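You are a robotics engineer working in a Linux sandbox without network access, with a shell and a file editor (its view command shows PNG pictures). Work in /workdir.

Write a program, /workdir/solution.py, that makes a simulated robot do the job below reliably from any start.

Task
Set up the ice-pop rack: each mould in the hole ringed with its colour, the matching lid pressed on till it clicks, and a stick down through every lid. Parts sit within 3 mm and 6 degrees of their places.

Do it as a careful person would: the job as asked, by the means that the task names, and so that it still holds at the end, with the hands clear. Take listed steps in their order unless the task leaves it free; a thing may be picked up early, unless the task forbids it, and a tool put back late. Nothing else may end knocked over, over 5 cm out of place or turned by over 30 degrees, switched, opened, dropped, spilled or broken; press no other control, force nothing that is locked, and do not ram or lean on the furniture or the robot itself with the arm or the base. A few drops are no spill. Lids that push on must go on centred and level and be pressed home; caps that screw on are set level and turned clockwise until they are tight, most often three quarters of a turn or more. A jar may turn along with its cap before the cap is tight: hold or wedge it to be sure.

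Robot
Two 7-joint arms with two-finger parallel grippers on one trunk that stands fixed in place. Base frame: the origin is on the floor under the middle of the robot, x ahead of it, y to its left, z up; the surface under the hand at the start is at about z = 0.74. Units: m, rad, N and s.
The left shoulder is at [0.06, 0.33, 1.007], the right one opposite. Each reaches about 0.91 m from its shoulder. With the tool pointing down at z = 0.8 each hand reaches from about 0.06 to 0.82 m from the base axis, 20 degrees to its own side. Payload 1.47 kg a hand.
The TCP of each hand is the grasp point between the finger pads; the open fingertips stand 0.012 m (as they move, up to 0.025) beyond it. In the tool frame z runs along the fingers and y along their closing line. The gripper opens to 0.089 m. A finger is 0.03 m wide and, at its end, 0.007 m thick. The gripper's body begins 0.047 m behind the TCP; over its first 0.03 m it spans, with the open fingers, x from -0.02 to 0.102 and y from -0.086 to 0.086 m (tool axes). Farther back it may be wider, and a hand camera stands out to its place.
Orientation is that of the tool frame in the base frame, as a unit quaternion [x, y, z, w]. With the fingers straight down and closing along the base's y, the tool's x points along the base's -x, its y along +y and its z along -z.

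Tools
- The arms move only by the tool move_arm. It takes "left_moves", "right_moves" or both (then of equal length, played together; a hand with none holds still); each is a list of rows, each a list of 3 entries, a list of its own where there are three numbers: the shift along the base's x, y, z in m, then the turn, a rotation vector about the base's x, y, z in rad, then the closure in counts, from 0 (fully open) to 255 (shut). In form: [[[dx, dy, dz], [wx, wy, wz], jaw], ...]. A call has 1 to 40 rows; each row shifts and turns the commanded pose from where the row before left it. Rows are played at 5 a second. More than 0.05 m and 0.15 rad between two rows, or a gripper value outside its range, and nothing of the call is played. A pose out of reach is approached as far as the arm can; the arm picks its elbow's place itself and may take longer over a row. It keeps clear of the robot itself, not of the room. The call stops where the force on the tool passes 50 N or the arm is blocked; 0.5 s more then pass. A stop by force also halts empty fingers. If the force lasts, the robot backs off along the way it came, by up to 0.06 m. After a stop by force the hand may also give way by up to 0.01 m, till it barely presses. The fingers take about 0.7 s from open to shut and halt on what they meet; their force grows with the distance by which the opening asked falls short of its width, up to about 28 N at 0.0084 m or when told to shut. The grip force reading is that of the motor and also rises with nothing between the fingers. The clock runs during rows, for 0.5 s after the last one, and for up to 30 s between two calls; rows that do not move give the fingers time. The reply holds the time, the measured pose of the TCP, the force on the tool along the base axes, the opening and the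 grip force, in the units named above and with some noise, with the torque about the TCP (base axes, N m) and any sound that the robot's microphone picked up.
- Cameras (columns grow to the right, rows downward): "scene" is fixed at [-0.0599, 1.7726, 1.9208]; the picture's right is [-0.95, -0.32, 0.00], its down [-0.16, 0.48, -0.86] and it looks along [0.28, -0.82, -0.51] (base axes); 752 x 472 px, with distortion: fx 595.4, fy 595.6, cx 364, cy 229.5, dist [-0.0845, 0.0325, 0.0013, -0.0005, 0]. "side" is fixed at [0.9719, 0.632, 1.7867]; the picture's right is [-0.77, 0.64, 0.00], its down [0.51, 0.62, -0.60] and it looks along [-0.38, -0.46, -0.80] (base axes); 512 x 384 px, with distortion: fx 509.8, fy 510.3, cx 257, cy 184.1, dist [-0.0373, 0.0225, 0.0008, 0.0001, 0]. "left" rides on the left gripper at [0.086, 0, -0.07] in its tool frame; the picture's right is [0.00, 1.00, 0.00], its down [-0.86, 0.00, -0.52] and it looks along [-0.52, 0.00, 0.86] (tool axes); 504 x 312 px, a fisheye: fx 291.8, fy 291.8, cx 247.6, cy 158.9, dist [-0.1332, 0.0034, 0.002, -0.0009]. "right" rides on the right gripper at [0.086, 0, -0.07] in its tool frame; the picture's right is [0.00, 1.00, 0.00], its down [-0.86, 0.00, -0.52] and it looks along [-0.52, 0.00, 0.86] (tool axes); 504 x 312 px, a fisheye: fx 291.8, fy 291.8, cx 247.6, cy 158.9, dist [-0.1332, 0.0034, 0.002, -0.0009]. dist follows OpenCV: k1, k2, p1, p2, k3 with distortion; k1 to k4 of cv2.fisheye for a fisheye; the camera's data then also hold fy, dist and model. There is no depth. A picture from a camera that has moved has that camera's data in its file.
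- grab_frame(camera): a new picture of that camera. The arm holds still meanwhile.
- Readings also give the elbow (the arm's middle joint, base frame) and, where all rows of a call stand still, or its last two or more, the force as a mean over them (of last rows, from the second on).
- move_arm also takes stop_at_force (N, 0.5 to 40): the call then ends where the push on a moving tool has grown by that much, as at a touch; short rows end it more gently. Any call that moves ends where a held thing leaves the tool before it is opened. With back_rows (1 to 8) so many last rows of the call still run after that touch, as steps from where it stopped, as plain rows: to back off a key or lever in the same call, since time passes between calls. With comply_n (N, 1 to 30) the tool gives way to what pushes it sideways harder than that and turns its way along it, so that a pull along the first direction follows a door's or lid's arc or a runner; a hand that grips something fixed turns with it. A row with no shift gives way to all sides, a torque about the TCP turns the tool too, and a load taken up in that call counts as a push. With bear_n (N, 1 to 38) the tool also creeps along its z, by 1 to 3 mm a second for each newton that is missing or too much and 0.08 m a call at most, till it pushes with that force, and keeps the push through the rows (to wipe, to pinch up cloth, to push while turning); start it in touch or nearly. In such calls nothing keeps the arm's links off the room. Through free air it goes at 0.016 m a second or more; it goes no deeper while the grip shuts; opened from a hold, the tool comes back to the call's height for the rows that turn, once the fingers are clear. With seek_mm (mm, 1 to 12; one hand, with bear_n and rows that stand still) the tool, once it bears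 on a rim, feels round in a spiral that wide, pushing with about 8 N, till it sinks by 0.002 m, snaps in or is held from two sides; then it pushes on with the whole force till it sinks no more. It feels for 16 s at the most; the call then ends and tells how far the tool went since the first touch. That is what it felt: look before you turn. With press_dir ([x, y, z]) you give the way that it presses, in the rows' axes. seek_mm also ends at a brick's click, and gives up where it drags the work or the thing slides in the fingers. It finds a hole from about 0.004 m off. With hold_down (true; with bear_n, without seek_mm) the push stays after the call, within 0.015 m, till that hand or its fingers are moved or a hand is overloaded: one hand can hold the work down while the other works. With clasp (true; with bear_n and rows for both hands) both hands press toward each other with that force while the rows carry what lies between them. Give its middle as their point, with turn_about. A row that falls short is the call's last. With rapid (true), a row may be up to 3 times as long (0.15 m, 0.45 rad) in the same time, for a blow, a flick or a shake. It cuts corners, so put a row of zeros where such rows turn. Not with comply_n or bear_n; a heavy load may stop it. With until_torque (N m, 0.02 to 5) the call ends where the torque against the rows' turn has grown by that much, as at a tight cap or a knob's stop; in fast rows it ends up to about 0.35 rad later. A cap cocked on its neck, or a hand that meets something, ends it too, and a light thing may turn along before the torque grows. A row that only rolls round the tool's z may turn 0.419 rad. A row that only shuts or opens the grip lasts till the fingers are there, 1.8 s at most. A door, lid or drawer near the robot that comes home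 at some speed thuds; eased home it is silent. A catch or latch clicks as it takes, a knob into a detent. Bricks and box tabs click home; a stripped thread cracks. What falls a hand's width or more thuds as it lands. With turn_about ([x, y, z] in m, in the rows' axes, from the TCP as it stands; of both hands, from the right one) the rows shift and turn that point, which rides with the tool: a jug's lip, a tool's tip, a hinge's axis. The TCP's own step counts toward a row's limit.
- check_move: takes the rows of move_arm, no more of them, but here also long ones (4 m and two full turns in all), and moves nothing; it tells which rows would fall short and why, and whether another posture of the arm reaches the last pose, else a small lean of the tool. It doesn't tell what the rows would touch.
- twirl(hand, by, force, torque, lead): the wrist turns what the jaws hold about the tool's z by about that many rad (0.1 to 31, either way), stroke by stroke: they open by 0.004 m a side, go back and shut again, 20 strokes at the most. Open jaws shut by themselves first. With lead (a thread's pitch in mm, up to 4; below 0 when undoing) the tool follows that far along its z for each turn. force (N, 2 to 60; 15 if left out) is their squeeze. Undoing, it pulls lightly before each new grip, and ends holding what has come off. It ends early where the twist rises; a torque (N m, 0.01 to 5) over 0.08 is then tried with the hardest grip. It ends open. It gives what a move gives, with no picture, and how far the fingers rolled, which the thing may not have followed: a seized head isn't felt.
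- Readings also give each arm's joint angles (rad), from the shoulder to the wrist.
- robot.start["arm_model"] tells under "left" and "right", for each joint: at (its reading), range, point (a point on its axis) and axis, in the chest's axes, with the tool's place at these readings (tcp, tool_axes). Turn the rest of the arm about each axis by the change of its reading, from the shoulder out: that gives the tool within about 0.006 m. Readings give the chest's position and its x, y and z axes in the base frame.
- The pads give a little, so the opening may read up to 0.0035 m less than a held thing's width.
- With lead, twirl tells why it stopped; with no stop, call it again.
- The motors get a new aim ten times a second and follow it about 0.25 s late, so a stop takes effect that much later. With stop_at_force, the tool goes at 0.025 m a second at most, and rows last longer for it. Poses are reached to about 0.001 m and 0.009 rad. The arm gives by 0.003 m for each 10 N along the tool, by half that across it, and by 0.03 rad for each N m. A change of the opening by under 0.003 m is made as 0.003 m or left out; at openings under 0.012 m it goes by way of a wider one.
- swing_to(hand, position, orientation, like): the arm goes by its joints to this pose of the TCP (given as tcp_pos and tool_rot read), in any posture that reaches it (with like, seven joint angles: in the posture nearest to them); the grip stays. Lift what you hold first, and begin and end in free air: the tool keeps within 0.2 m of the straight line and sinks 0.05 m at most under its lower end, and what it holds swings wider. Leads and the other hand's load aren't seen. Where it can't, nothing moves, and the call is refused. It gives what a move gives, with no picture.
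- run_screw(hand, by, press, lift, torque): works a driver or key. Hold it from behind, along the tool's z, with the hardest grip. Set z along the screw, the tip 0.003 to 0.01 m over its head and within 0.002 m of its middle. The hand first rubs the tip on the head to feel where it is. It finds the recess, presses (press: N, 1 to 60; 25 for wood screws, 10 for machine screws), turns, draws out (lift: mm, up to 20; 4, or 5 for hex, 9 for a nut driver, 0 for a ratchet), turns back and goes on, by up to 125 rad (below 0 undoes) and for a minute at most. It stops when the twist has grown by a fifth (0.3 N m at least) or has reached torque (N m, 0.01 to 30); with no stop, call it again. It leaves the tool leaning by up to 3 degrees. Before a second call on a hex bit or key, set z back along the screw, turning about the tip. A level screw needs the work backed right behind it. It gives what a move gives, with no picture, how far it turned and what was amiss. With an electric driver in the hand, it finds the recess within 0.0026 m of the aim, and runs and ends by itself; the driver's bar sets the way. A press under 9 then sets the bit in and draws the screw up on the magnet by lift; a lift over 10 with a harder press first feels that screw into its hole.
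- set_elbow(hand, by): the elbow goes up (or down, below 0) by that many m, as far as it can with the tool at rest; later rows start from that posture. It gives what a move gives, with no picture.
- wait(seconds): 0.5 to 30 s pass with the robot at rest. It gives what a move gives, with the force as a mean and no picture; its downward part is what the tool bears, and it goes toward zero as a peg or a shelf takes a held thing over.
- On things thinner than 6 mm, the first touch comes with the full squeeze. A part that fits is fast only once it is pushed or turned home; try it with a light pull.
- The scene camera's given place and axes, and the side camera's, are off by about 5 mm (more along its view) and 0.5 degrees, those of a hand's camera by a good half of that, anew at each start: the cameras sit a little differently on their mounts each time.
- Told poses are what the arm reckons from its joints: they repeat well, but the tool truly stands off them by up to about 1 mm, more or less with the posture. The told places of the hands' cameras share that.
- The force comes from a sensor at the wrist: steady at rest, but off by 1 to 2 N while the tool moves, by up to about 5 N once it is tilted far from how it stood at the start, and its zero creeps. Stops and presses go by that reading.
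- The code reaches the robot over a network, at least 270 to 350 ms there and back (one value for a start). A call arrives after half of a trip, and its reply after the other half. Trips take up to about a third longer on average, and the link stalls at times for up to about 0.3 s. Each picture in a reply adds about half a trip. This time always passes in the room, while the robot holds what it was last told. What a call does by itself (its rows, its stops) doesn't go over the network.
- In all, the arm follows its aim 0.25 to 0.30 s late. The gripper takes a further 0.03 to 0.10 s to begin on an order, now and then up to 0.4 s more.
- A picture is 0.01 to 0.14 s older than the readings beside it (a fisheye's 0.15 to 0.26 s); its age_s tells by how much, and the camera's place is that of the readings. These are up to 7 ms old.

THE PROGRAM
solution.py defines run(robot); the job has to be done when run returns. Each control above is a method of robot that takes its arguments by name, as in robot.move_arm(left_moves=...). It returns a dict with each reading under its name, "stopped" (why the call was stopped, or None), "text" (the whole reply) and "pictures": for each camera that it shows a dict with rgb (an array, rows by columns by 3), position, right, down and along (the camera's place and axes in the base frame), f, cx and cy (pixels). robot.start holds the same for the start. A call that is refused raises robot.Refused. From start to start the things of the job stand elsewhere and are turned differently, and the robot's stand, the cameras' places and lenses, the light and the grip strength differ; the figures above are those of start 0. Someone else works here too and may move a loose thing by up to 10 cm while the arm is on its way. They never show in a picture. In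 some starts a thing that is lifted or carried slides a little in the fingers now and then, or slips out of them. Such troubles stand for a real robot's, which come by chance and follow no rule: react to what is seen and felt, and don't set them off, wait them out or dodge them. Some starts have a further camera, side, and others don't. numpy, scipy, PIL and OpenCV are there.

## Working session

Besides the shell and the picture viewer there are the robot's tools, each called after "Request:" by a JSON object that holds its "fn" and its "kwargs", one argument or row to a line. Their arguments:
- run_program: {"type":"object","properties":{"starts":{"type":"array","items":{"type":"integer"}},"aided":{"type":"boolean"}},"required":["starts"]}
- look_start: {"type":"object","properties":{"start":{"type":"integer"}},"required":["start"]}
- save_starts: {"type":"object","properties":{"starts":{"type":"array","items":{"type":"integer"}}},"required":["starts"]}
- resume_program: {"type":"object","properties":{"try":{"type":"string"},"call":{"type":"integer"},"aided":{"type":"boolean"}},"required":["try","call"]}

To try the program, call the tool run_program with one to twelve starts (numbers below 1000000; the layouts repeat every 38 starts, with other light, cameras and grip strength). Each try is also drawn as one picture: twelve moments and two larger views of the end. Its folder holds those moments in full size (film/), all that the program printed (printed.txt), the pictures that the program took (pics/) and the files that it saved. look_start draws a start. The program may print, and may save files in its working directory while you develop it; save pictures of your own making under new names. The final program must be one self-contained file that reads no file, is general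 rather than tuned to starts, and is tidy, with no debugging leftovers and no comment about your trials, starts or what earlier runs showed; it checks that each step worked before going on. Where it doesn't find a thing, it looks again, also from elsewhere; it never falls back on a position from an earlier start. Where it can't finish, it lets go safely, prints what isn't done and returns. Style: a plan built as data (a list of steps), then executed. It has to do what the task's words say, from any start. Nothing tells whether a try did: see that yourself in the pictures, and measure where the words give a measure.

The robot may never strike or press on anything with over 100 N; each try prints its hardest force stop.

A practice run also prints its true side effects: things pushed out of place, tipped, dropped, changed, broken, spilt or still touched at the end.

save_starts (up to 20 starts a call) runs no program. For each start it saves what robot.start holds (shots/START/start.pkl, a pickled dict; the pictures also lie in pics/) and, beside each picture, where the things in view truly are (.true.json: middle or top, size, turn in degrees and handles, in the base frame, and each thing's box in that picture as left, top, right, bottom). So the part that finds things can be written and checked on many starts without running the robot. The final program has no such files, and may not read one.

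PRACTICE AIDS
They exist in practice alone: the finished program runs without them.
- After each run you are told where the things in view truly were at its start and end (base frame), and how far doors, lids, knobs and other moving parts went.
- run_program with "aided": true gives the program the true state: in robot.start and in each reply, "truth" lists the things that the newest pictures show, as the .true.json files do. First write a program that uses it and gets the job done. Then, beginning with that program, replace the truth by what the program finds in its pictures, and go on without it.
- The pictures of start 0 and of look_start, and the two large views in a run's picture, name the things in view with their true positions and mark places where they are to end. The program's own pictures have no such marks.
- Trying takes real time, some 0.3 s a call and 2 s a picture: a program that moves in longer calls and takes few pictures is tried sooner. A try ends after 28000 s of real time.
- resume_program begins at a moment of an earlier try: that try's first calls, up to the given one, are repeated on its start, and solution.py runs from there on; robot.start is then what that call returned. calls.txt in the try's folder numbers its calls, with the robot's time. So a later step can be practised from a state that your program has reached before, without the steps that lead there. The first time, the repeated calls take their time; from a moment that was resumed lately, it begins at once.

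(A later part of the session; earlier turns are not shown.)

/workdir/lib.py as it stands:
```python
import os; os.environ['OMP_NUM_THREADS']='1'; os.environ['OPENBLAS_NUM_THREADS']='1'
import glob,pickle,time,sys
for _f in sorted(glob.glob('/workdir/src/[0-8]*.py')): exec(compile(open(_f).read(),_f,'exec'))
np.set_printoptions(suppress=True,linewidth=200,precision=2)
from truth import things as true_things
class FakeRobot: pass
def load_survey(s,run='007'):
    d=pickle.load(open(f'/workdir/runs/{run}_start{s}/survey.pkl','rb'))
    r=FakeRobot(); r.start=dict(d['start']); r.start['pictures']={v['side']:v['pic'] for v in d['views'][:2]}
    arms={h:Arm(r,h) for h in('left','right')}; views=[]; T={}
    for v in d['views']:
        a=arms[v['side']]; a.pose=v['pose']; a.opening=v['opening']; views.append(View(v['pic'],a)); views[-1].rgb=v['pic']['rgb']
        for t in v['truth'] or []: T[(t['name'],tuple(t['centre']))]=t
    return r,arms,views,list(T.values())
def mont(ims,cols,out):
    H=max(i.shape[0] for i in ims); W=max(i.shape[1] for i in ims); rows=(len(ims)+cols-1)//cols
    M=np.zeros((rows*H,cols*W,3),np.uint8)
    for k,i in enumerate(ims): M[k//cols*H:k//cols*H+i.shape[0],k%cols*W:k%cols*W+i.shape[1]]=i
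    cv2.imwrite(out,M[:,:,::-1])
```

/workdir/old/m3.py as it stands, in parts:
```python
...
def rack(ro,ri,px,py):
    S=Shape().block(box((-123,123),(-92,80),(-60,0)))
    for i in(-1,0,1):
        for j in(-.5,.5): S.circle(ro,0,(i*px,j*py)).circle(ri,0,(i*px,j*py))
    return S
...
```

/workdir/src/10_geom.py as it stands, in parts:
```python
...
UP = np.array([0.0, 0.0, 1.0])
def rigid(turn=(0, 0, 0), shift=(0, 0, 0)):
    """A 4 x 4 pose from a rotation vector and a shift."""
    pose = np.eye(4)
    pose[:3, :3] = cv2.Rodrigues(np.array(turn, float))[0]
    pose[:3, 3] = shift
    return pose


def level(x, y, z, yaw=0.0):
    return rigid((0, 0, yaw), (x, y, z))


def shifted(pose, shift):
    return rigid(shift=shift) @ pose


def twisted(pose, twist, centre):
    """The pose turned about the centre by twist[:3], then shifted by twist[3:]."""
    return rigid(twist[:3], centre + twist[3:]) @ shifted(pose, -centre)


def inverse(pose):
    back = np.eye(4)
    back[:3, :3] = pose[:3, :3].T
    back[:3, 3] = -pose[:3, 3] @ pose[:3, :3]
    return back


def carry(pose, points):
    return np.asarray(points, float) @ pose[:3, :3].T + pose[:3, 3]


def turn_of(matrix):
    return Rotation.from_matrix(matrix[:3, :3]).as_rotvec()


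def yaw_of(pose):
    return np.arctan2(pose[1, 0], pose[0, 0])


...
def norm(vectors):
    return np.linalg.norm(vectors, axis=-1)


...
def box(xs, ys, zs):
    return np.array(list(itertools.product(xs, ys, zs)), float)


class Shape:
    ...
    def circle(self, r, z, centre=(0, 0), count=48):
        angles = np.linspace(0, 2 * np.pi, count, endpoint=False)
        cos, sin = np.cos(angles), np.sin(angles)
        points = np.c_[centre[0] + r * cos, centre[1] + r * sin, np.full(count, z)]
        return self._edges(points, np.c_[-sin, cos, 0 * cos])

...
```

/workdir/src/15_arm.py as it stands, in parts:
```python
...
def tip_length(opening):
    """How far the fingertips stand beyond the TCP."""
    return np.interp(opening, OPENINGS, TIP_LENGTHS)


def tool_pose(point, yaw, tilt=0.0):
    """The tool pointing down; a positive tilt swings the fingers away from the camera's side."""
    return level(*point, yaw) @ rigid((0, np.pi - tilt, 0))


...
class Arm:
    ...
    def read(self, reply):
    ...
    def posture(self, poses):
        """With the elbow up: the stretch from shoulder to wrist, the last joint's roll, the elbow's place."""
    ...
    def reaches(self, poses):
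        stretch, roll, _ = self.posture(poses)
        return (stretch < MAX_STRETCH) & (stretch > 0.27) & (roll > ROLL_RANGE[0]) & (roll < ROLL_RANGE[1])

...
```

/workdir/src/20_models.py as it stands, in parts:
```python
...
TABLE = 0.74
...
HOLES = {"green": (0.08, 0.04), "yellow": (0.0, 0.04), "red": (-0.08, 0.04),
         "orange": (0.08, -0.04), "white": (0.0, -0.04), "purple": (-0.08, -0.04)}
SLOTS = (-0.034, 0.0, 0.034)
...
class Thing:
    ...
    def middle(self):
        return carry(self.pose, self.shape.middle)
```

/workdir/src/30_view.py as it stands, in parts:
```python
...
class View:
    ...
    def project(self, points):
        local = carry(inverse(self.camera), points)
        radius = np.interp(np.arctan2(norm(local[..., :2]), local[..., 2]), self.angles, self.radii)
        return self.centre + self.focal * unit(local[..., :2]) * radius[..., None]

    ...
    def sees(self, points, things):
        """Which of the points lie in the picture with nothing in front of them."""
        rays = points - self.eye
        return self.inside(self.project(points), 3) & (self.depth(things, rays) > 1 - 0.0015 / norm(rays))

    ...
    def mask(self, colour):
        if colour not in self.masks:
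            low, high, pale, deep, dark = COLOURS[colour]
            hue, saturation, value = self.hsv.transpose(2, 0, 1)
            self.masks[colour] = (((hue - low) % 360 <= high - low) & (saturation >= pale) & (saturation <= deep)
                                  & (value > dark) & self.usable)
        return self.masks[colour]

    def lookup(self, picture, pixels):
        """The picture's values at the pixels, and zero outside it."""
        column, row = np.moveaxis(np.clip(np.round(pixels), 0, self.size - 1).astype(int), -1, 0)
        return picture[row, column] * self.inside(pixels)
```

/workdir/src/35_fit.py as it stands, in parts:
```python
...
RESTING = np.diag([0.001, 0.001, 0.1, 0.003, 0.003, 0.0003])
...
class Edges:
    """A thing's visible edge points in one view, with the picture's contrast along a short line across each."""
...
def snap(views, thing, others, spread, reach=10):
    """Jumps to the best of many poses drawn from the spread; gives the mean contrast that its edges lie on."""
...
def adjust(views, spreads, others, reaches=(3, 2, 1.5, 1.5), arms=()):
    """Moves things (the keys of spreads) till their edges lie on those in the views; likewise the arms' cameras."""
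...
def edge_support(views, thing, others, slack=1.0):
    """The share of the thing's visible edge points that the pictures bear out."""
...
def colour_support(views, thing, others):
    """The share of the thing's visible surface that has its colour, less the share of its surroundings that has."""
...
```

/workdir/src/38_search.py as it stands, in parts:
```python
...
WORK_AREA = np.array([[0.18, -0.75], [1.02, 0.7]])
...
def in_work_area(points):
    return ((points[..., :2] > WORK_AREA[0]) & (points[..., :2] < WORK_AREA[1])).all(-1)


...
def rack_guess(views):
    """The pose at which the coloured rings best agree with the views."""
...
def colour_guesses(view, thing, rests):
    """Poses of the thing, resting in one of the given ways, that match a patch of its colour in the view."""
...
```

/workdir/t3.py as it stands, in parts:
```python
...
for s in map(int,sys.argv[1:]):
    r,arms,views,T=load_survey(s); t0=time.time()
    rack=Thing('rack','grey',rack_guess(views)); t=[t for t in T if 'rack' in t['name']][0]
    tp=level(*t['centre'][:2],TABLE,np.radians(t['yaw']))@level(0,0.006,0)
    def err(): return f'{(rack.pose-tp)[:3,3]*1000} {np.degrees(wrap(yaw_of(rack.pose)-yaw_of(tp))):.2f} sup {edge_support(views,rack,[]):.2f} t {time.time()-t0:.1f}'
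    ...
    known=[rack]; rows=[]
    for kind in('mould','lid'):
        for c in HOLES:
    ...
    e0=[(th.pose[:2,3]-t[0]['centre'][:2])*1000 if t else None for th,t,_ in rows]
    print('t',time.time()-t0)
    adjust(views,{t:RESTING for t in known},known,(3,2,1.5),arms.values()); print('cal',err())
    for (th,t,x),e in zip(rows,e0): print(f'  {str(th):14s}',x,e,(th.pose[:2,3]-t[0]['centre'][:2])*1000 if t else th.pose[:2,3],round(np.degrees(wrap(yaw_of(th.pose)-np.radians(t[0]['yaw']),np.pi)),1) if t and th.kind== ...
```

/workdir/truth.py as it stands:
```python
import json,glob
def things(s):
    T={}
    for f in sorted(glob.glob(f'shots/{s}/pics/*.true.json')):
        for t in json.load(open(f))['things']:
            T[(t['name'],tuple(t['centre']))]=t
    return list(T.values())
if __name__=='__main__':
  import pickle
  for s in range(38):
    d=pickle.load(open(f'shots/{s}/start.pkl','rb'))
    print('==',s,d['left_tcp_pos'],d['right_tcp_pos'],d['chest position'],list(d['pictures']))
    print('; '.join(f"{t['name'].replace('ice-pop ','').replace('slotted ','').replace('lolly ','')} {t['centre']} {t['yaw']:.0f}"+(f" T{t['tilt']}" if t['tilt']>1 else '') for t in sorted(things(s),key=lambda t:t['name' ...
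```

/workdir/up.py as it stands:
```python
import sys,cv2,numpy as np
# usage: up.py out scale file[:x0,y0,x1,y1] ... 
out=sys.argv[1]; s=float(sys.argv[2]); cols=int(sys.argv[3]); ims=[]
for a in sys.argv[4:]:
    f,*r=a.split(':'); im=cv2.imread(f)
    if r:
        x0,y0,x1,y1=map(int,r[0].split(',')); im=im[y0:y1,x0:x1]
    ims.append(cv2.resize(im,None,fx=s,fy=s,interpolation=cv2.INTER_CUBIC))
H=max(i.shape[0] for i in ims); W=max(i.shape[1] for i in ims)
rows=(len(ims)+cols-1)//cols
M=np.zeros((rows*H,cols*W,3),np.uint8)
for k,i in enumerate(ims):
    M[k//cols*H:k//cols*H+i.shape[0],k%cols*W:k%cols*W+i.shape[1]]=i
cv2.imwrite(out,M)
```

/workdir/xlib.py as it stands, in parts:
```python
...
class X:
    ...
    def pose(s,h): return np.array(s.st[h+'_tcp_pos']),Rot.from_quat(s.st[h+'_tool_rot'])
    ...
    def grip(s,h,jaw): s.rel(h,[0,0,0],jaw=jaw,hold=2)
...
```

```bash
cd /workdir && python - <<'E'
p='/workdir/src/38_search.py'; s=open(p).read()
s=s.replace('''    return ((points[..., :2] > WORK_AREA[0]) & (points[..., :2] < WORK_AREA[1])).all(-1)''','''    from_shoulder = np.hypot(points[..., 0] - 0.06, abs(points[..., 1]) - 0.33)
    return ((points[..., :2] > WORK_AREA[0]) & (points[..., :2] < WORK_AREA[1])).all(-1) & (from_shoulder < 0.93)''')
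open(p,'w').write(s)
p='/workdir/t3.py'; s=open(p).read()
s=s.replace("for kind in('mould','lid')","for kind in('lid','mould')").replace("known,(3,2,1.5),arms.values()); print('cal',err())","known,(6,5,4,3,2,2,1.5,1.5),arms.values()); print('cal',err(),[np.r_[turn_of(inverse(m0[h])@a.mount)*1000,(inverse(m0[h])@a.mount)[:3,3]*1000].round(1) for h,a in arms.items()]); print('  views',np.array([np.mean([e for e in [edge_support([v],t,known) for t in known] if e>0] or [0]) for v in views]))")
s=s.replace("t0=time.time()\n","t0=time.time(); m0={h:a.mount for h,a in arms.items()}\n")
s=s.replace("    for (th,t,x),e in zip(rows,e0): print","    print('  maxerr',max(norm(th.pose[:2,3]-t[0]['centre'][:2])*1000 for th,t,_ in rows if t).round(1),'minsup',min(edge_support(views,th,known) for th,_,_ in rows).round(2))\n    for (th,t,x),e in zip(rows,e0):\n      if (t and norm(th.pose[:2,3]-t[0]['centre'][:2])>0.002) or edge_support(views,th,known)<0.68: print")
s=s.replace("    print('t',time.time()-t0)\n","")
open(p,'w').write(s)
E
(python t3.py 5 7 9 12 15 17 > o1.txt & python t3.py 25 28 30 31 33 36 > o2.txt; wait); cat o1.txt o2.txt
```

```text
5 guess [-1.99  2.42  0.  ] 0.00 sup 0.60 t 1.2 cal [-0.37 -0.28  0.  ] -0.23 sup 0.87 t 1.3
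cal [ 0.41 -0.26 -0.14] -0.17 sup 0.96 t 14.7 [array([ 0.7,  1.5, -0.9,  1.2,  0.4, -5.5]), array([-2. ,  4.8, -1.2,  2.1,  2.7,  8.1])]
  views [0.81 0.75 0.81 0.85 0.73 0.8  0.74 0.79 0.79 0.76]
  maxerr 1.6 minsup 0.74
7 guess [3.55 0.18 0.  ] 0.00 sup 0.45 t 1.2 cal [ 1.53  1.63 -0.02] 0.27 sup 0.82 t 1.3
cal [-0.83 -0.17  0.06] -0.04 sup 0.96 t 13.7 [array([-3.7, -6.9,  2.5, -1. ,  1. ,  2.6]), array([ 3. ,  3. ,  2.6,  2.8, -2.8, -8.5])]
  views [0.78 0.74 0.77 0.79 0.82 0.75 0.8  0.8  0.78 0.78]
  maxerr 0.8 minsup 0.76
9 guess [0.37 0.61 0.  ] -0.00 sup 0.40 t 1.2 cal [0.51 0.1  0.03] -0.19 sup 0.95 t 1.4
cal [0.24 0.35 0.17] -0.28 sup 0.95 t 15.2 [array([ 0.9,  3.3,  5.4, -0.3,  3.3,  5.6]), array([1.9, 2.7, 6. , 2.9, 1.1, 0.1])]
  views [0.85 0.79 0.74 0.77 0.76 0.78 0.75 0.82 0.83 0.76]
  maxerr 3.5 minsup 0.8
  orange mould   [0.73 0.63 0.73 0.83] 2nd [0.69 0.65 0.73 0.81] [2.23 0.85] [ 2.21 -0.08]  0.83
  white mould    [0.87 0.87 0.89 0.8 ] 2nd [0.79 0.71 0.75 0.44] [-0.68 -2.12] [-0.35 -2.11]  0.89
  purple mould   [0.8  0.82 0.8  0.88] 2nd [0.42 0.61 0.46 0.41] [3.19 0.68] [ 3.45 -0.17]  0.85
12 guess [2.  1.9 0. ] -1.00 sup 0.41 t 1.2 cal [ 0.06 -0.12 -0.07] 0.25 sup 0.95 t 1.4
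cal [ 0.06 -0.15 -0.03] 0.24 sup 0.95 t 17.3 [array([ 2.1, -3.9,  4.7, -3.7,  2.8, -3.9]), array([ 0.5, -0. ,  6.4, -0. ,  0. , -3.3])]
  views [0.78 0.79 0.76 0.77 0.79 0.76 0.8  0.82 0.81 0.81]
  maxerr 1.2 minsup 0.72
15 guess [-0.99 -1.31  0.  ] -1.00 sup 0.49 t 1.2 cal [ 0.35 -0.59 -0.02] -0.46 sup 0.97 t 1.3
cal [ 0.18 -0.36 -0.01] -0.37 sup 0.97 t 15.4 [array([ 1. ,  3.8,  2.5,  4. ,  2.4, -2.9]), array([  1.4,   3.2, -10.5,   0.6,  -1. ,   1.5])]
  views [0.76 0.81 0.76 0.78 0.79 0.78 0.8  0.75 0.82 0.81]
  maxerr 1.9 minsup 0.75
17 guess [-2.55 -1.18  0.  ] 0.00 sup 0.54 t 1.2 cal [-0.43 -0.54 -0.05] -0.32 sup 0.95 t 1.4
cal [-0.37 -0.63  0.  ] -0.35 sup 0.95 t 16.7 [array([-1.3,  5.1, -1.6,  0.5, -0.5, -2.2]), array([ 0.4, -2.3, -2.2, -0.3, -2.5, -4. ])]
  views [0.74 0.77 0.76 0.74 0.79 0.75 0.76 0.76 0.77 0.75]
  maxerr 2.3 minsup 0.73
  green mould    [0.9  0.8  0.81 0.73] 2nd [0.49 0.72 0.8  0.39] [ 0.08 -2.79] [ 0.03 -2.31]  0.77
25 guess [ 2.56 -0.75  0.  ] 0.00 sup 0.42 t 1.2 cal [ 0.51  0.68 -0.06] 0.41 sup 0.92 t 1.4
cal [1.04 0.14 0.14] 0.40 sup 0.93 t 13.3 [array([-0.1,  0.4, -2.8,  1.8,  1.9, -1.7]), array([-5.4,  1.4, -2.1, -0.3,  2.1, -2.1])]
  views [0.78 0.8  0.76 0.76 0.76 0.66 0.78 0.78 0.79 0.74]
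  maxerr 1.8 minsup 0.72
28 guess [-0.3  -2.18  0.  ] 0.00 sup 0.52 t 1.2 cal [-0.13 -0.35  0.05] -0.41 sup 0.94 t 1.3
cal [-0.22 -0.23 -0.03] -0.44 sup 0.94 t 13.2 [array([ 1.7, -0.2, -1.7,  2.4,  1.5,  5.2]), array([-2.3, -0.6,  6.1,  2.1,  0.6,  1.5])]
  views [0.77 0.77 0.75 0.81 0.76 0.68 0.82 0.8  0.79 0.8 ]
  maxerr 1.4 minsup 0.7
30 guess [-0.89  0.86  0.  ] -1.00 sup 0.53 t 1.3 cal [-0.74  1.63  0.1 ] -0.33 sup 0.96 t 1.4
cal [-0.83  0.75  0.13] -0.49 sup 0.96 t 14.1 [array([-0.5,  2.4, -1.4,  1.3,  1.3,  6.3]), array([-0.9, -1.5,  3.6,  1.8, -2.7,  3.6])]
  views [0.76 0.73 0.81 0.66 0.75 0.74 0.78 0.74 0.75 0.76]
  maxerr 2.2 minsup 0.66
  yellow lid     [0.91 0.95 0.94 0.76] 2nd [0.78 0.22 0.   0.  ] [-0.15  2.12] [-1.07  1.96] -5.8 0.77
  purple mould   [0.94 0.82 0.82 0.61] 2nd [0.47 0.75 0.74 0.34] [0.71 0.17] [1.33 0.62]  0.66
31 guess [-1.73  1.04  0.  ] 1.00 sup 0.43 t 1.2 cal [-0.44 -0.2   0.06] 0.07 sup 0.96 t 1.3
cal [-0.25 -0.17  0.  ] -0.03 sup 0.96 t 15.2 [array([-8.2,  1.3,  0.5,  4.6,  0.7,  1.6]), array([ 1.1,  2.3,  8.6, -2.8, -2. ,  6. ])]
  views [0.83 0.77 0.71 0.81 0.79 0.76 0.8  0.77 0.77 0.76]
  maxerr 2.1 minsup 0.74
  red mould      [0.9  0.9  0.9  0.83] 2nd [0.67 0.85 0.9  0.67] [ 1.3  -1.47] [ 1.06 -1.82]  0.85
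33 guess [-2.21 -1.    0.  ] -0.00 sup 0.41 t 1.2 cal [-0.7 -0.6  0. ] -0.16 sup 0.94 t 1.3
cal [-0.7  -0.54 -0.02] -0.18 sup 0.94 t 14.5 [array([-5.9,  4.1, -0.1,  2.3,  0.2, -2.2]), array([ 5.3,  0.8,  3. ,  0.1, -2. ,  1.8])]
  views [0.84 0.82 0.76 0.8  0.81 0.8  0.76 0.83 0.8  0.8 ]
  maxerr 1.4 minsup 0.8
36 guess [-2.  0.  0.] 0.00 sup 0.53 t 1.3 cal [ 0.08 -0.49  0.01] -0.04 sup 0.96 t 1.5
cal [-0.01 -0.33  0.13] -0.04 sup 0.96 t 16.0 [array([ 4.1,  1.4, -2.5,  1.4,  1.7,  0.8]), array([-7.2, -1.1,  0.6,  3. ,  0.5,  1.2])]
  views [0.81 0.78 0.81 0.77 0.83 0.81 0.76 0.78 0.67 0.81]
  maxerr 1.6 minsup 0.75
```

```bash
cd /workdir && sed -i 's/MOUNT_SPREAD = .*/MOUNT_SPREAD = np.diag([0.006, 0.006, 0.006, 0.003, 0.003, 0.005])/' src/35_fit.py && cat >> src/38_search.py <<'E'
def turned(pose, count, span=np.pi):
    """The pose at several yaws about the vertical through its origin."""
    return [twisted(pose, np.r_[0, 0, yaw, 0, 0, 0], pose[:3, 3]) for yaw in np.arange(count) * span / count]


def refine(views, thing, others, spread=RESTING, any_spin=False):
    """Fits the thing from its present pose; gives how well the views then bear it out (0 to 1)."""
    start, tries = thing.pose, []
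    for spin in np.arange(8) * np.pi / 8 if any_spin and thing.kind == "lid" else [0.0]:
        thing.pose = start @ level(0, 0, 0, spin)
        tries.append((snap(views, thing, others, spread), thing.pose))
    thing.pose = max(tries, key=lambda entry: entry[0])[1]
    adjust(views, {thing: spread}, others)
    return edge_support(views, thing, others) * max(colour_support(views, thing, others), 0)


def search(views, thing, others, rests):
    """The likeliest pose of the thing among the ways it may rest, with its score."""
    guesses = sorted((guess for view in views for guess in colour_guesses(view, thing, rests)), key=lambda g: -g[0])
    tried, best = [], (0.0, None)
    for _, pose in guesses:
        thing.pose = pose
        taken = min((other.distance(thing.middle) for other in others), default=1) < 0.003
        if taken or any(norm(thing.middle - middle) < 0.015 and axis @ pose[:3, 2] > 0.9 for middle, axis in tried):
            continue
        tried.append((thing.middle, pose[:3, 2]))
        if colour_support(views, thing, others) > 0.35:
            best = max(best, (refine(views, thing, others, any_spin=True), thing.pose), key=lambda entry: entry[0])
        if len(tried) == 12:
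            break
    return best


E
python - <<'E'
p='/workdir/src/20_models.py'; s=open(p).read()
s=s.rstrip()+'''

    @property
    def heights(self):
        """Its lowest and its highest point."""
        heights = carry(self.pose, self.shape.corners)[:, 2]
        return heights.min(), heights.max()

    def distance(self, points):
        """From the points to an upright cylinder or box that holds the thing and all that is under it."""
        corners = carry(self.pose, self.shape.corners)
        if self.kind in ("mould", "lid") and abs(self.pose[2, 2]) > 0.95:
            radius = norm(corners[:, :2] - self.middle[:2]).max()
            sideways = norm(points[..., :2] - self.middle[:2]) - radius
        else:
            heading = self.pose[:2, 0] if abs(self.pose[2, 2]) > 0.95 else self.pose[:2, 2]
            axes = level(0, 0, 0, np.arctan2(heading[1], heading[0]))[:2, :2]
            flat, span = points[..., :2] @ axes, corners[:, :2] @ axes
            beyond = np.maximum(span.min(0) - flat, flat - span.max(0))
            sideways = norm(np.maximum(beyond, 0)) + np.minimum(beyond.max(-1), 0)
        above = points[..., 2] - corners[:, 2].max()
        return np.hypot(np.maximum(sideways, 0), np.maximum(above, 0)) + np.minimum(np.maximum(sideways, above), 0)


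'''
open(p,'w').write(s)
E
cat > src/50_scene.py <<'E'
# ----------------------------------------------------------------- the scene

# Where the left hand looks from (x, y, yaw in degrees); the right hand mirrors it.
LOOKOUTS = [(0.58, 0.17, 35), (0.56, 0.15, 125), (0.58, 0.15, 215), (0.54, 0.17, 295)]
LOOKOUT_HEIGHT = 1.05
CLEAR_HEIGHT = TABLE + 0.145
CELL = 0.01
FOUND = 0.36


class Scene:
    """What is known of the things on the table, and the two arms that look at them."""

    def __init__(self, robot):
        self.robot = robot
        self.arms = [Arm(robot, "left"), Arm(robot, "right")]
        self.rack = Thing("rack", "grey")
        self.stands = [Thing("stand", "wood") for _ in range(2)]
        self.moulds = {colour: Thing("mould", colour) for colour in HOLES}
        self.lids = {colour: Thing("lid", colour) for colour in HOLES}
        self.sticks = [Thing("stick", "wood") for _ in HOLES]
        self.cells = np.dstack(np.meshgrid(*map(np.arange, *WORK_AREA, (CELL, CELL)), indexing="ij"))
        self.room = np.ones(self.cells.shape[:2])

    @property
    def parts(self):
        return [*self.lids.values(), *self.moulds.values(), *self.sticks]

    def things(self, but=None):
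        return [t for t in (self.rack, *self.stands, *self.parts) if t.pose is not None and t is not but]

    def map_room(self, views):
        """Notes how far each cell of the table is from anything that is neither table nor a thing of the job."""
        points = np.dstack([self.cells, np.full(self.room.shape, TABLE)]).reshape(-1, 3)
        table, visible = np.zeros((2, len(points)), bool)
        for view in views:
            table |= view.lookup(ndimage.binary_erosion(view.mask("table")), view.project(points))
            visible |= view.sees(points, self.things())
        near_things = np.min([thing.distance(points) for thing in self.things()], axis=0) < 0.012
        foreign = (visible & ~table & ~near_things & (points[:, 0] > 0.28)).reshape(self.room.shape)
        foreign = ndimage.binary_opening(foreign, np.ones((4, 4)))
        self.room = CELL * (ndimage.distance_transform_edt(~foreign) - ndimage.distance_transform_edt(foreign) - 0.5)

    def room_at(self, points):
        index = np.moveaxis((points[..., :2] - WORK_AREA[0]) / CELL, -1, 0)
        return ndimage.map_coordinates(self.room, index.reshape(2, -1), order=1, mode="nearest").reshape(index.shape[1:])

    def find_all(self, views):
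        """Finds the things in the first views, and with them how the cameras sit on the hands."""
        self.rack.pose = rack_guess(views)
        adjust(views, {self.rack: RESTING}, [], (7, 5, 4, 3, 2, 1.5), self.arms)
        for stand, sticks in zip(self.stands, (self.sticks[:3], self.sticks[3:])):
            score, stand.pose = search(views, stand, self.things(stand), turned(level(0, 0, TABLE), 12))
            stand.score = score
            for stick, offset in zip(sticks, SLOTS):
                stick.pose = stand.pose @ level(offset, 0, 0.01)
        for part in (*self.lids.values(), *self.moulds.values()):
            score, part.pose = search(views, part, self.things(part), [level(0, 0, TABLE)])
            part.score = score
        solid = [thing for thing in self.things() if thing.kind != "stick"]
        adjust(views, dict.fromkeys(solid, RESTING), self.things(), (6, 5, 4, 3, 2, 2, 1.5, 1.5), self.arms)
        for stand, sticks in zip(self.stands, (self.sticks[:3], self.sticks[3:])):
            for stick, offset in zip(sticks, SLOTS):
                stick.pose = stand.pose @ level(offset, 0, 0.01)
        self.map_room(views)


E
cat >> lib.py <<'E'
def overlay(v,things,s=1,box=None):
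    im=cv2.resize(v.rgb,None,fx=s,fy=s,interpolation=cv2.INTER_CUBIC)
    for t in things:
        e=Edges(v,t,things,2)
        for u in (e.pixels+0.5)*s-0.5: cv2.circle(im,tuple(np.round(u*16).astype(int)),8+4*s,(0,255,255),-1,cv2.LINE_AA,4)
    return im if box is None else im[box[1]*s:box[3]*s,box[0]*s:box[2]*s]
def load_scene(s):
    r,arms,views,T=load_survey(s); sc=Scene(r)
    for v in views: v.arm=sc.arms[v.arm.side=='right']
    return sc,views,T
E
cat > t4.py <<'E'
from lib import *
for s in map(int,sys.argv[1:]):
    sc,views,T=load_scene(s); t0=time.time(); sc.find_all(views)
    st=np.array([t['centre'] for t in T if 'stick' in t['name']])
    print(s,round(time.time()-t0),np.array([t.score for t in sc.things() if hasattr(t,'score')]),np.array([norm(st-k.middle).min()*1000 for k in sc.sticks]).round(1),np.array([np.degrees(yaw_of(k.pose)) for k in sc.stands]).round(1))
    pickle.dump(([t.pose for t in sc.things()],sc.room,[a.mount for a in sc.arms]),open(f'v/scene{s}.pkl','wb'))
    P=np.dstack(np.meshgrid(*map(np.arange,*WORK_AREA,(.003,.003)),indexing='ij')); P=np.dstack([P,np.full(P.shape[:2],TABLE)])
    im=np.full(P.shape,200,np.uint8); im[sc.room_at(P)<0]=0
    for t in sc.things(): im[t.distance(P)<0]=dict(mould=(255,0,0),lid=(0,160,0),rack=(90,90,90),stand=(140,100,60),stick=(255,255,0))[t.kind]
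    cv2.imwrite(f'v/map{s}.png',im[::-1,::-1,::-1])
E
(python t4.py 5 7 9 12 15 17 > o1.txt & python t4.py 25 28 30 31 33 36 > o2.txt; wait); cat o1.txt o2.txt; python up.py v/a.png 1 4 v/map{5,7,9,12,15,17,25,28,30,31,33,36}.png
```

```text
5 26 [0.72 0.7  0.73 0.8  0.75 0.68 0.75 0.8  0.73 0.69 0.65 0.67 0.74 0.57] [0.8 0.8 0.9 0.7 0.7 0.7] [89.8 90. ]
7 27 [0.65 0.48 0.68 0.57 0.77 0.53 0.69 0.79 0.5  0.65 0.53 0.62 0.59 0.59] [1.1 1.2 1.2 1.5 1.4 1.3] [90.1 89.7]
9 27 [0.8  0.7  0.84 0.63 0.83 0.82 0.79 0.85 0.72 0.73 0.74 0.61 0.71 0.7 ] [1.9 2.1 2.2 2.4 2.2 2.1] [89.7 89.7]
12 26 [0.8  0.67 0.86 0.79 0.85 0.84 0.77 0.73 0.81 0.75 0.73 0.59 0.69 0.59] [1.3 1.3 1.3 1.2 1.2 1.2] [90. 90.]
15 29 [0.8  0.67 0.65 0.82 0.77 0.81 0.79 0.72 0.68 0.66 0.79 0.61 0.8  0.7 ] [0.8 0.7 0.7 0.8 0.8 0.8] [90.1 90.2]
17 27 [0.77 0.66 0.82 0.74 0.76 0.79 0.75 0.77 0.6  0.57 0.65 0.67 0.71 0.5 ] [1.8 1.9 1.9 1.8 1.7 1.6] [90.1 89.7]
25 23 [0.72 0.64 0.84 0.78 0.72 0.82 0.63 0.68 0.71 0.61 0.7  0.51 0.66 0.62] [1.2 1.1 1.1 1.2 1.2 1.2] [90. 90.]
28 26 [0.78 0.73 0.85 0.76 0.83 0.85 0.74 0.71 0.65 0.64 0.72 0.52 0.8  0.57] [2.2 2.2 2.2 1.5 1.5 1.5] [89.9 90. ]
30 30 [0.7  0.66 0.82 0.72 0.76 0.73 0.76 0.78 0.59 0.7  0.74 0.61 0.68 0.49] [1.3 1.3 1.3 1.5 1.4 1.4] [90. 90.]
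31 26 [0.78 0.67 0.84 0.78 0.84 0.34 0.83 0.83 0.73 0.7  0.77 0.72 0.74 0.6 ] [1.3 1.3 1.3 0.8 0.8 0.8] [90.1 90. ]
33 25 [0.81 0.72 0.86 0.81 0.84 0.77 0.78 0.74 0.79 0.67 0.78 0.77 0.76 0.67] [1.4 1.5 1.6 1.  1.  1. ] [90.1 90.1]
36 27 [0.79 0.69 0.86 0.85 0.8  0.85 0.71 0.83 0.69 0.71 0.75 0.61 0.55 0.65] [1.1 1.1 1.1 1.5 1.5 1.5] [90.1 90.1]
```

View /workdir/v/a.png

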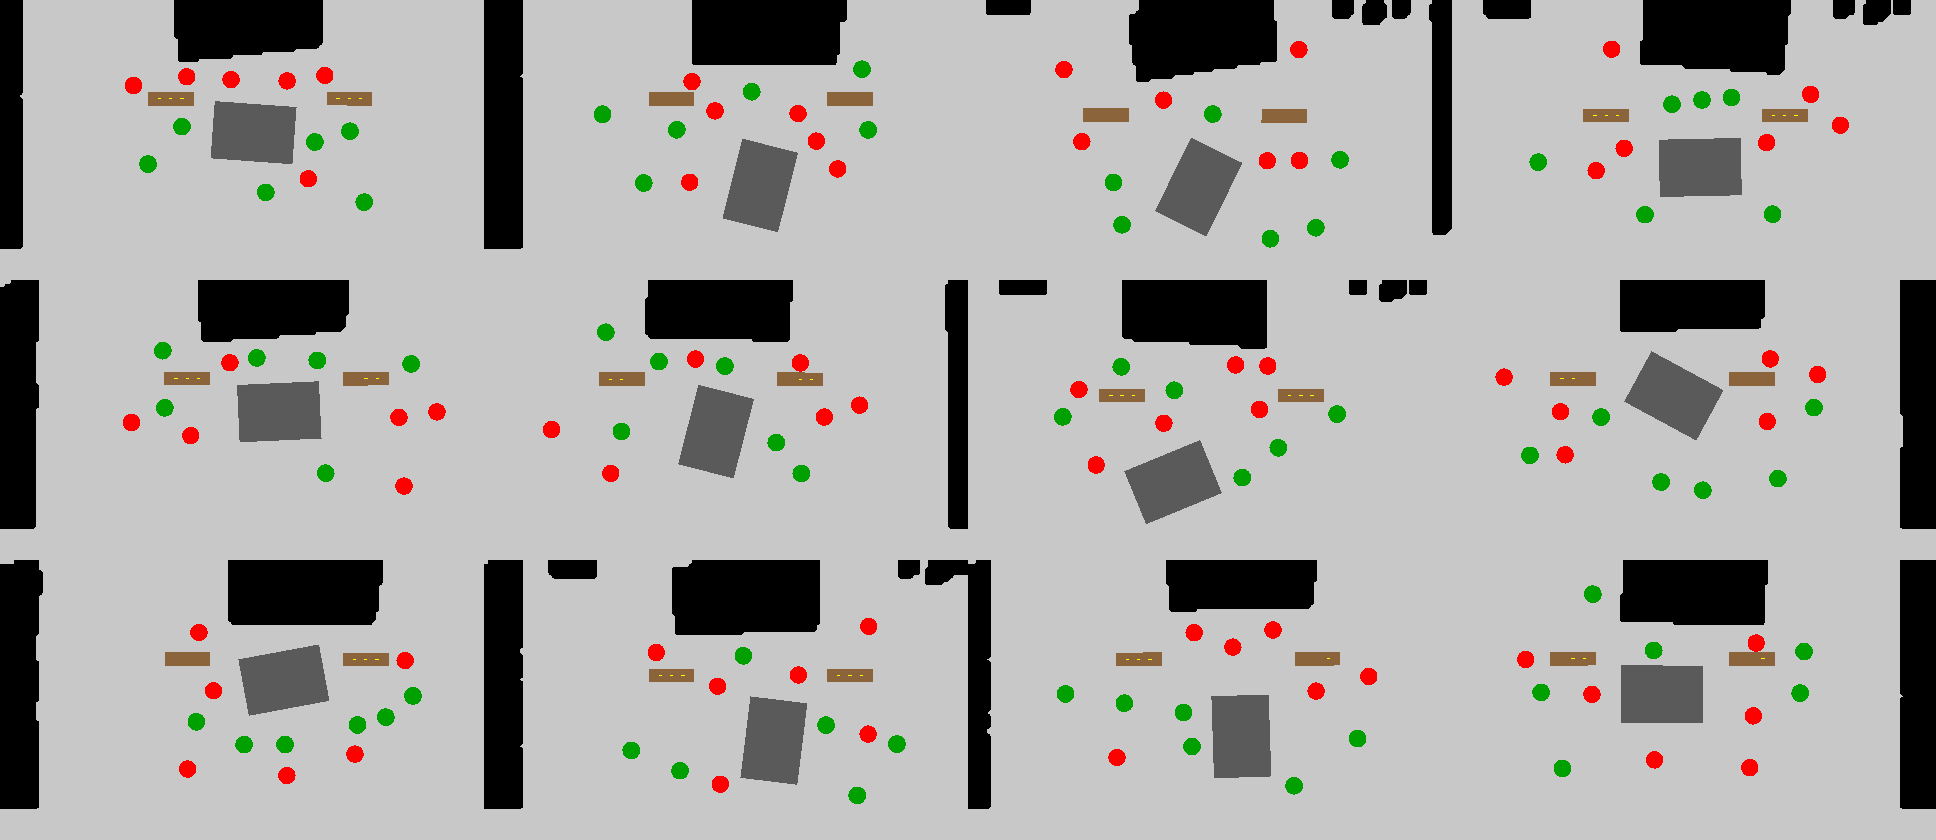

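```bash
cd /workdir && python - <<'E'
p='/workdir/src/50_scene.py'; s=open(p).read()
a=s.index('    def room_at'); b=s.index('    def find_all')
s=s[:a]+'''    def room_at(self, points):
        """The distance to foreign things, which lean away from the robot as the instruction card does."""
        feet = points[..., :2] - (points[..., 2:] - TABLE) * (0.3, 0)
        index = ((feet - WORK_AREA[0]) / CELL).reshape(-1, 2).T
        return ndimage.map_coordinates(self.room, index, order=1, mode="nearest").reshape(feet.shape[:-1])

'''+s[b:]
open(p,'w').write(s)
E
cat > src/60_plan.py <<'E'
# ----------------------------------------------------------------- choosing hand and grip

TILTS = np.radians(np.arange(-45, 46, 9))
FINGER_HALF_WIDTH = 0.015
STOPOVER_COST = 3.0
IMPOSSIBLE = 1000.0


@functools.cache
def gripper_points(opening):
    """Points on the outside of the hand, in the tool frame."""
    half, tip = opening * 500, tip_length(opening) * 1000
    across = (-15, -7.5, 0, 7.5, 15)
    parts = [box(across, (-half - out, half + out), (tip - back,))
             for out, back in ((0, 0), (7, 0), (14.5, 7), (0, 15), (15, 20), (0, 30), (17, 35))]
    flare = min(half + 50, 86)
    parts += [box((-20, 0, 20), np.linspace(-1, 1, 5) * (half + 30), (tip - 48,)),
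              box((-22, 0, 22), np.linspace(-1, 1, 7) * flare, (-47, -77)),
              box((45, 75, 102), (-30, 0, 30), (-47, -100))]
    angles = np.linspace(0, 2 * np.pi, 12, endpoint=False)
    parts += [np.c_[52 * np.cos(angles), 60 * np.sin(angles), np.full(12, z)] for z in (-90, -120, -150, -190)]
    return np.vstack(parts) / 1000


class Grip:
    """A way to hold a part: turned by spin about its axis, the fingers tilted against that axis."""

    def __init__(self, kind, spin, tilt):
        by_edges = kind == "stick" and abs(np.sin(spin)) > 0.5
        self.width, gap, floor = {"mould": (0.0466, 0.008, 0.056), "lid": (0.053, 0.007, 0.0015),
                                  "stick": (0.01, 0.004, 0.092) if by_edges else (0.002, 0.008, 0.092)}[kind]
        self.opening = self.width + 2 * gap
        self.tilt = tilt
        self.cost = (tilt / 0.45) ** 2 * (2 if tilt > 0 else 1) + 1.5 * by_edges
        pose, low_side = tool_pose((0, 0, 0), 0, tilt), np.sign(tilt)
        corner = carry(pose, (low_side * FINGER_HALF_WIDTH, 0, tip_length(self.width)))
        aside = min(FINGER_HALF_WIDTH * np.cos(tilt), 0.003 / (abs(np.tan(tilt)) + 1e-9))
        self.tool = level(0, 0, 0, spin) @ shifted(pose, (-low_side * aside, 0, floor) - corner)


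@functools.cache
def grips_for(kind):
    spins = np.radians(np.arange(0, 360, 90 if kind == "stick" else 15))
    return [Grip(kind, spin, tilt) for spin in spins for tilt in TILTS]


class Route:
    """One carry of a part: by which arm, in which grip, to which pose."""

    def __init__(self, cost, arm=None, grip=None, goal=None):
        self.cost, self.arm, self.grip, self.goal = cost, arm, grip, goal


def lift_height(scene, part, pose):
    """How far the part, lying at the pose, has to rise to get clear of what stands round it."""
    ghost = Thing(part.kind, part.colour, pose)
    foot = np.r_[ghost.middle[:2], TABLE]
    tops = [other.heights[1] for other in scene.things(part)
            if other.distance(foot) < 0.07 and not other.kind == part.kind == "stick"]
    return max([0.02] + [top - ghost.heights[0] for top in tops]) + 0.012


def grip_costs(scene, part, arm, pose, grips):
    """How awkward each of the grips is for the arm, with the part at the pose."""
    tools = pose @ np.array([grip.tool for grip in grips])
    raised = rigid(shift=UP * lift_height(scene, part, pose)) @ tools
    able = arm.reaches(tools) & arm.reaches(raised) & (tools[:, 2, 2] < -0.55)
    costs = np.full(len(grips), IMPOSSIBLE)
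    if able.any():
        hand = np.array([gripper_points(grip.opening) for grip, fine in zip(grips, able) if fine])
        points = np.einsum("nij,npj->npi", tools[able, :3, :3], hand) + tools[able, None, :3, 3]
        gaps = [scene.room_at(points).min(1) - 0.004]
        gaps += [other.distance(points).min(1) for other in scene.things(part) if other.distance(pose[:3, 3]) < 0.2]
        gaps = np.array(gaps)
        off_centre = abs(arm.posture(tools[able])[1] - np.pi)
        costs[able] = (np.sum((np.maximum(0.012 - gaps, 0) / 0.005) ** 2 + 30 * (gaps < 0.001), axis=0)
                       + (np.maximum(off_centre - 1.9, 0) / 0.5) ** 2 + 0.1 * off_centre)
    return costs


def best_route(scene, part, start, goals, arms=None):
    """The least awkward way to carry the part in one go from the start to one of the goals."""
    best = Route(IMPOSSIBLE)
    for arm in arms or scene.arms:
        grips = grips_for(part.kind)
        taking = grip_costs(scene, part, arm, start, grips) + [grip.cost for grip in grips]
        order = [index for index in np.argsort(taking) if taking[index] < best.cost]
        for goal in goals:
            order = [index for index in order if taking[index] < best.cost]
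            if order:
                costs = taking[order] + grip_costs(scene, part, arm, goal, [grips[index] for index in order])
                if costs.min() < best.cost:
                    best = Route(costs.min(), arm, grips[order[costs.argmin()]], goal)
    return best


def free_spots(scene, part, count=5):
    """Places on the table with room round them, the best within both arms' reach first."""
    points = np.dstack([scene.cells, np.full(scene.room.shape, TABLE)]).reshape(-1, 3)
    points = points[points[:, 0] > 0.3]
    space = np.min([scene.room_at(points)] + [other.distance(points) for other in scene.things(part)], axis=0)
    farther = np.max([norm((points - arm.shoulder)[:, :2]) for arm in scene.arms], axis=0)
    merit = 3 * np.minimum(space, 0.07) - np.maximum(farther, 0.62) - 0.1 * abs(points[:, 0] - 0.45) - (space < 0.04)
    spots = []
    for _ in range(count):
        spots.append(points[merit.argmax()])
        merit[norm(points - spots[-1]) < 0.08] = -np.inf
    return spots


def plan_carry(scene, part, goals, stopovers):
    """The route to a goal, or the route to a stopover from which the rest is easier; and whether it is the last."""
    best, direct = best_route(scene, part, part.pose, goals), True
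    total = best.cost
    for stop in stopovers if total > STOPOVER_COST else []:
        first = best_route(scene, part, part.pose, [stop])
        if first.cost + STOPOVER_COST < total:
            cost = first.cost + STOPOVER_COST + best_route(scene, part, stop, goals).cost
            if cost < total:
                best, total, direct = first, cost, False
    return best, direct, total


E
cat > t5.py <<'E'
from lib import *
def load(s):
    r,arms,views,T=load_survey(s); sc=Scene(r)
    poses,sc.room,m=pickle.load(open(f'v/scene{s}.pkl','rb'))
    for t,p in zip([sc.rack,*sc.stands,*sc.parts],poses): t.pose=p
    return sc
def desc(r,part):
    if r.arm is None: return 'NONE'
    return f"{r.arm.side[0]}{np.degrees(r.grip.tilt):+.0f}{'E' if r.grip.width==0.01 else ''}({r.cost:.1f})"
for s in map(int,sys.argv[1:]):
    sc=load(s); t0=time.time()
    for kind,parts,z,n in(('mould',sc.moulds,0.01,24),('lid',sc.lids,0.075,2)):
        out=[]
        for c,part in parts.items():
            goals=turned(sc.rack.pose@level(*HOLES[c],z),n,2*np.pi); o=''
            for leg in range(3):
                stops=[p for spot in free_spots(sc,part,3) for p in turned(level(*spot),8,2*np.pi)]
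                r,direct,total=plan_carry(sc,part,goals,stops); o+=desc(r,part)
                if r.arm is None: break
                part.pose=r.goal
                if direct: break
            out.append(o)
        print(s,kind,' '.join(out),round(time.time()-t0))
    G={c:turned(sc.rack.pose@level(*HOLES[c],0.013),2,2*np.pi) for c in HOLES}
    C=[[best_route(sc,k,k.pose,G[c]) for k in sc.sticks] for c in HOLES]
    from scipy.optimize import linear_sum_assignment
    i,j=linear_sum_assignment([[r.cost for r in row] for row in C])
    print(s,'stick',' '.join(desc(C[a][b],None) for a,b in zip(i,j)),round(time.time()-t0))
E
(python t5.py 5 7 9 12 15 17 > o1.txt & python t5.py 25 28 30 31 33 36 > o2.txt; wait); cat o1.txt o2.txt
```

```text
5 mould r-9(0.7) l-18(1.5) r-9(0.7) r-27(1.7) r-9(0.7) l-9(0.7) 1
5 lid r+0(1.1) r-9(1.1) l+0(1.0) r+0(1.0) l+9(2.0) l+0(0.9) 1
5 stick r+0(0.3) r+0(0.3) l-9(0.4) r+0(0.3) l+0(0.3) l+0(0.3) 2
7 mould r+0(0.6) r+0(0.6) r+0(0.6) l-18(1.1) r+0(0.6) l-9(0.7) 1
7 lid r-9(1.0) r-18(3.2) l+0(0.8) r+0(1.1) l+0(0.9) r+0(1.0) 2
7 stick l-9(0.4) l+0(0.2) l+0(0.2) r+0(0.2) r+0(0.3) r+0(0.3) 2
9 mould r+0(0.6) l+0(0.7) r+0(0.6) l+0(0.7) r-27(1.9) l-18(1.2) 1
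9 lid l+0(0.9) r+0(1.0) r+0(1.0) l-9(1.1) r+0(0.9) l+0(0.9) 1
9 stick l+0(0.2) l+0(0.2) l+0(0.2) r+0(0.3) r+0(0.3) r+0(0.3) 2
12 mould r+0(0.6) l-36(2.7) r+0(0.6) l+0(0.6) r+0(0.6) l+0(0.6) 1
12 lid r-9(1.1) l+0(0.9) r+0(0.9) r+0(1.0) l+0(1.0) l+0(0.9) 2
12 stick r+0(0.3) l+0(0.3) r+0(0.3) l+0(0.3) l+0(0.3) r+0(0.3) 2
15 mould r+0(0.6) r+0(0.6) r+0(0.6) l-18(1.1) r+0(0.6) l-27(1.8) 1
15 lid r-9(1.1) r-9(1.3) l-9(1.1) r+0(0.9) r-27(5.3) l-18(2.4) 2
15 stick r+0(0.3) r+0(0.3) l-18(0.8) r+0(0.3) l-9(0.4) l+0(0.3) 3
17 mould r+0(0.6) l+0(0.6) r-9(0.7) l-18(1.2) r+0(0.6) l+0(0.6) 1
17 lid l+0(1.0) l+0(0.9) l-27(2.1) r-18(1.8) l-18(1.4) l+0(0.9) 1
17 stick r+0(0.3) r+0(0.3) r+0(0.3) l+0(0.2) l+0(0.2) l+0(0.2) 2
25 mould r-9(0.8) l+0(0.6) r+0(0.6) l+0(0.6) r-9(0.8) l+0(0.6) 1
25 lid r+0(1.1) l+0(1.0) l+0(0.9) r+0(1.0) l+0(0.8) l-9(1.0) 2
25 stick r+0(0.3) l+0(0.2) l+0(0.2) r+0(0.3) r+0(0.3) l+0(0.2) 2
28 mould r-18(1.1) l-9(1.0) r-27(1.8) l+0(0.6) r-9(0.7) l+0(0.7) 1
28 lid r+0(0.9) r-9(1.1) l-9(1.0) r+0(0.9) l+0(1.0) l+0(0.9) 1
28 stick r+0(0.2) r-18(0.8) r-36(2.3) l+0(0.3) l+0(0.3) l+0(0.3) 2
30 mould r+0(0.6) l-27(1.7) r+0(0.6) r+0(0.6) r+0(0.6) l+0(0.6) 1
30 lid r+0(0.9) r+0(0.9) r+0(0.9) r+0(0.9) r+0(1.0) l+0(0.9) 2
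30 stick r+0(0.3) r+0(0.3) l-27(1.4) r+0(0.3) l-27(1.4) l-9(0.4) 2
31 mould r+0(0.6) l-9(0.7) r-18(1.2) r+0(0.6) r+0(0.6) l+0(0.6) 1
31 lid r+0(1.1) r+18(1.8) l+0(0.8) r+0(0.9) r-9(1.1) r+0(0.9) 2
31 stick r+0(0.2) l+0(0.2) l+0(0.2) r+0(0.2) l+0(0.2) r+0(0.2) 2
33 mould r+0(0.6) l+0(0.6) r-18(1.1) r-9(0.7) r+0(0.7) l-27(1.8) 1
33 lid r+0(1.0) r+0(0.9) r+9(1.3) l+0(0.8) l+0(0.9) l+0(0.8) 1
33 stick r+0(0.2) r+0(0.2) r+0(0.2) l+0(0.3) l+0(0.3) l+0(0.2) 2
36 mould l+0(0.6) l+0(0.6) l-9(0.8) r+0(0.6) r-18(2.0) l+0(0.6) 1
36 lid l-9(2.1) r-9(1.1) l-45(43.7) r+0(1.0) l+0(1.0) l+9(1.1) 2
36 stick r-9(0.4) l+0(0.3) l+0(0.3) r+0(0.3) r+0(0.3) l+0(0.3) 2
```

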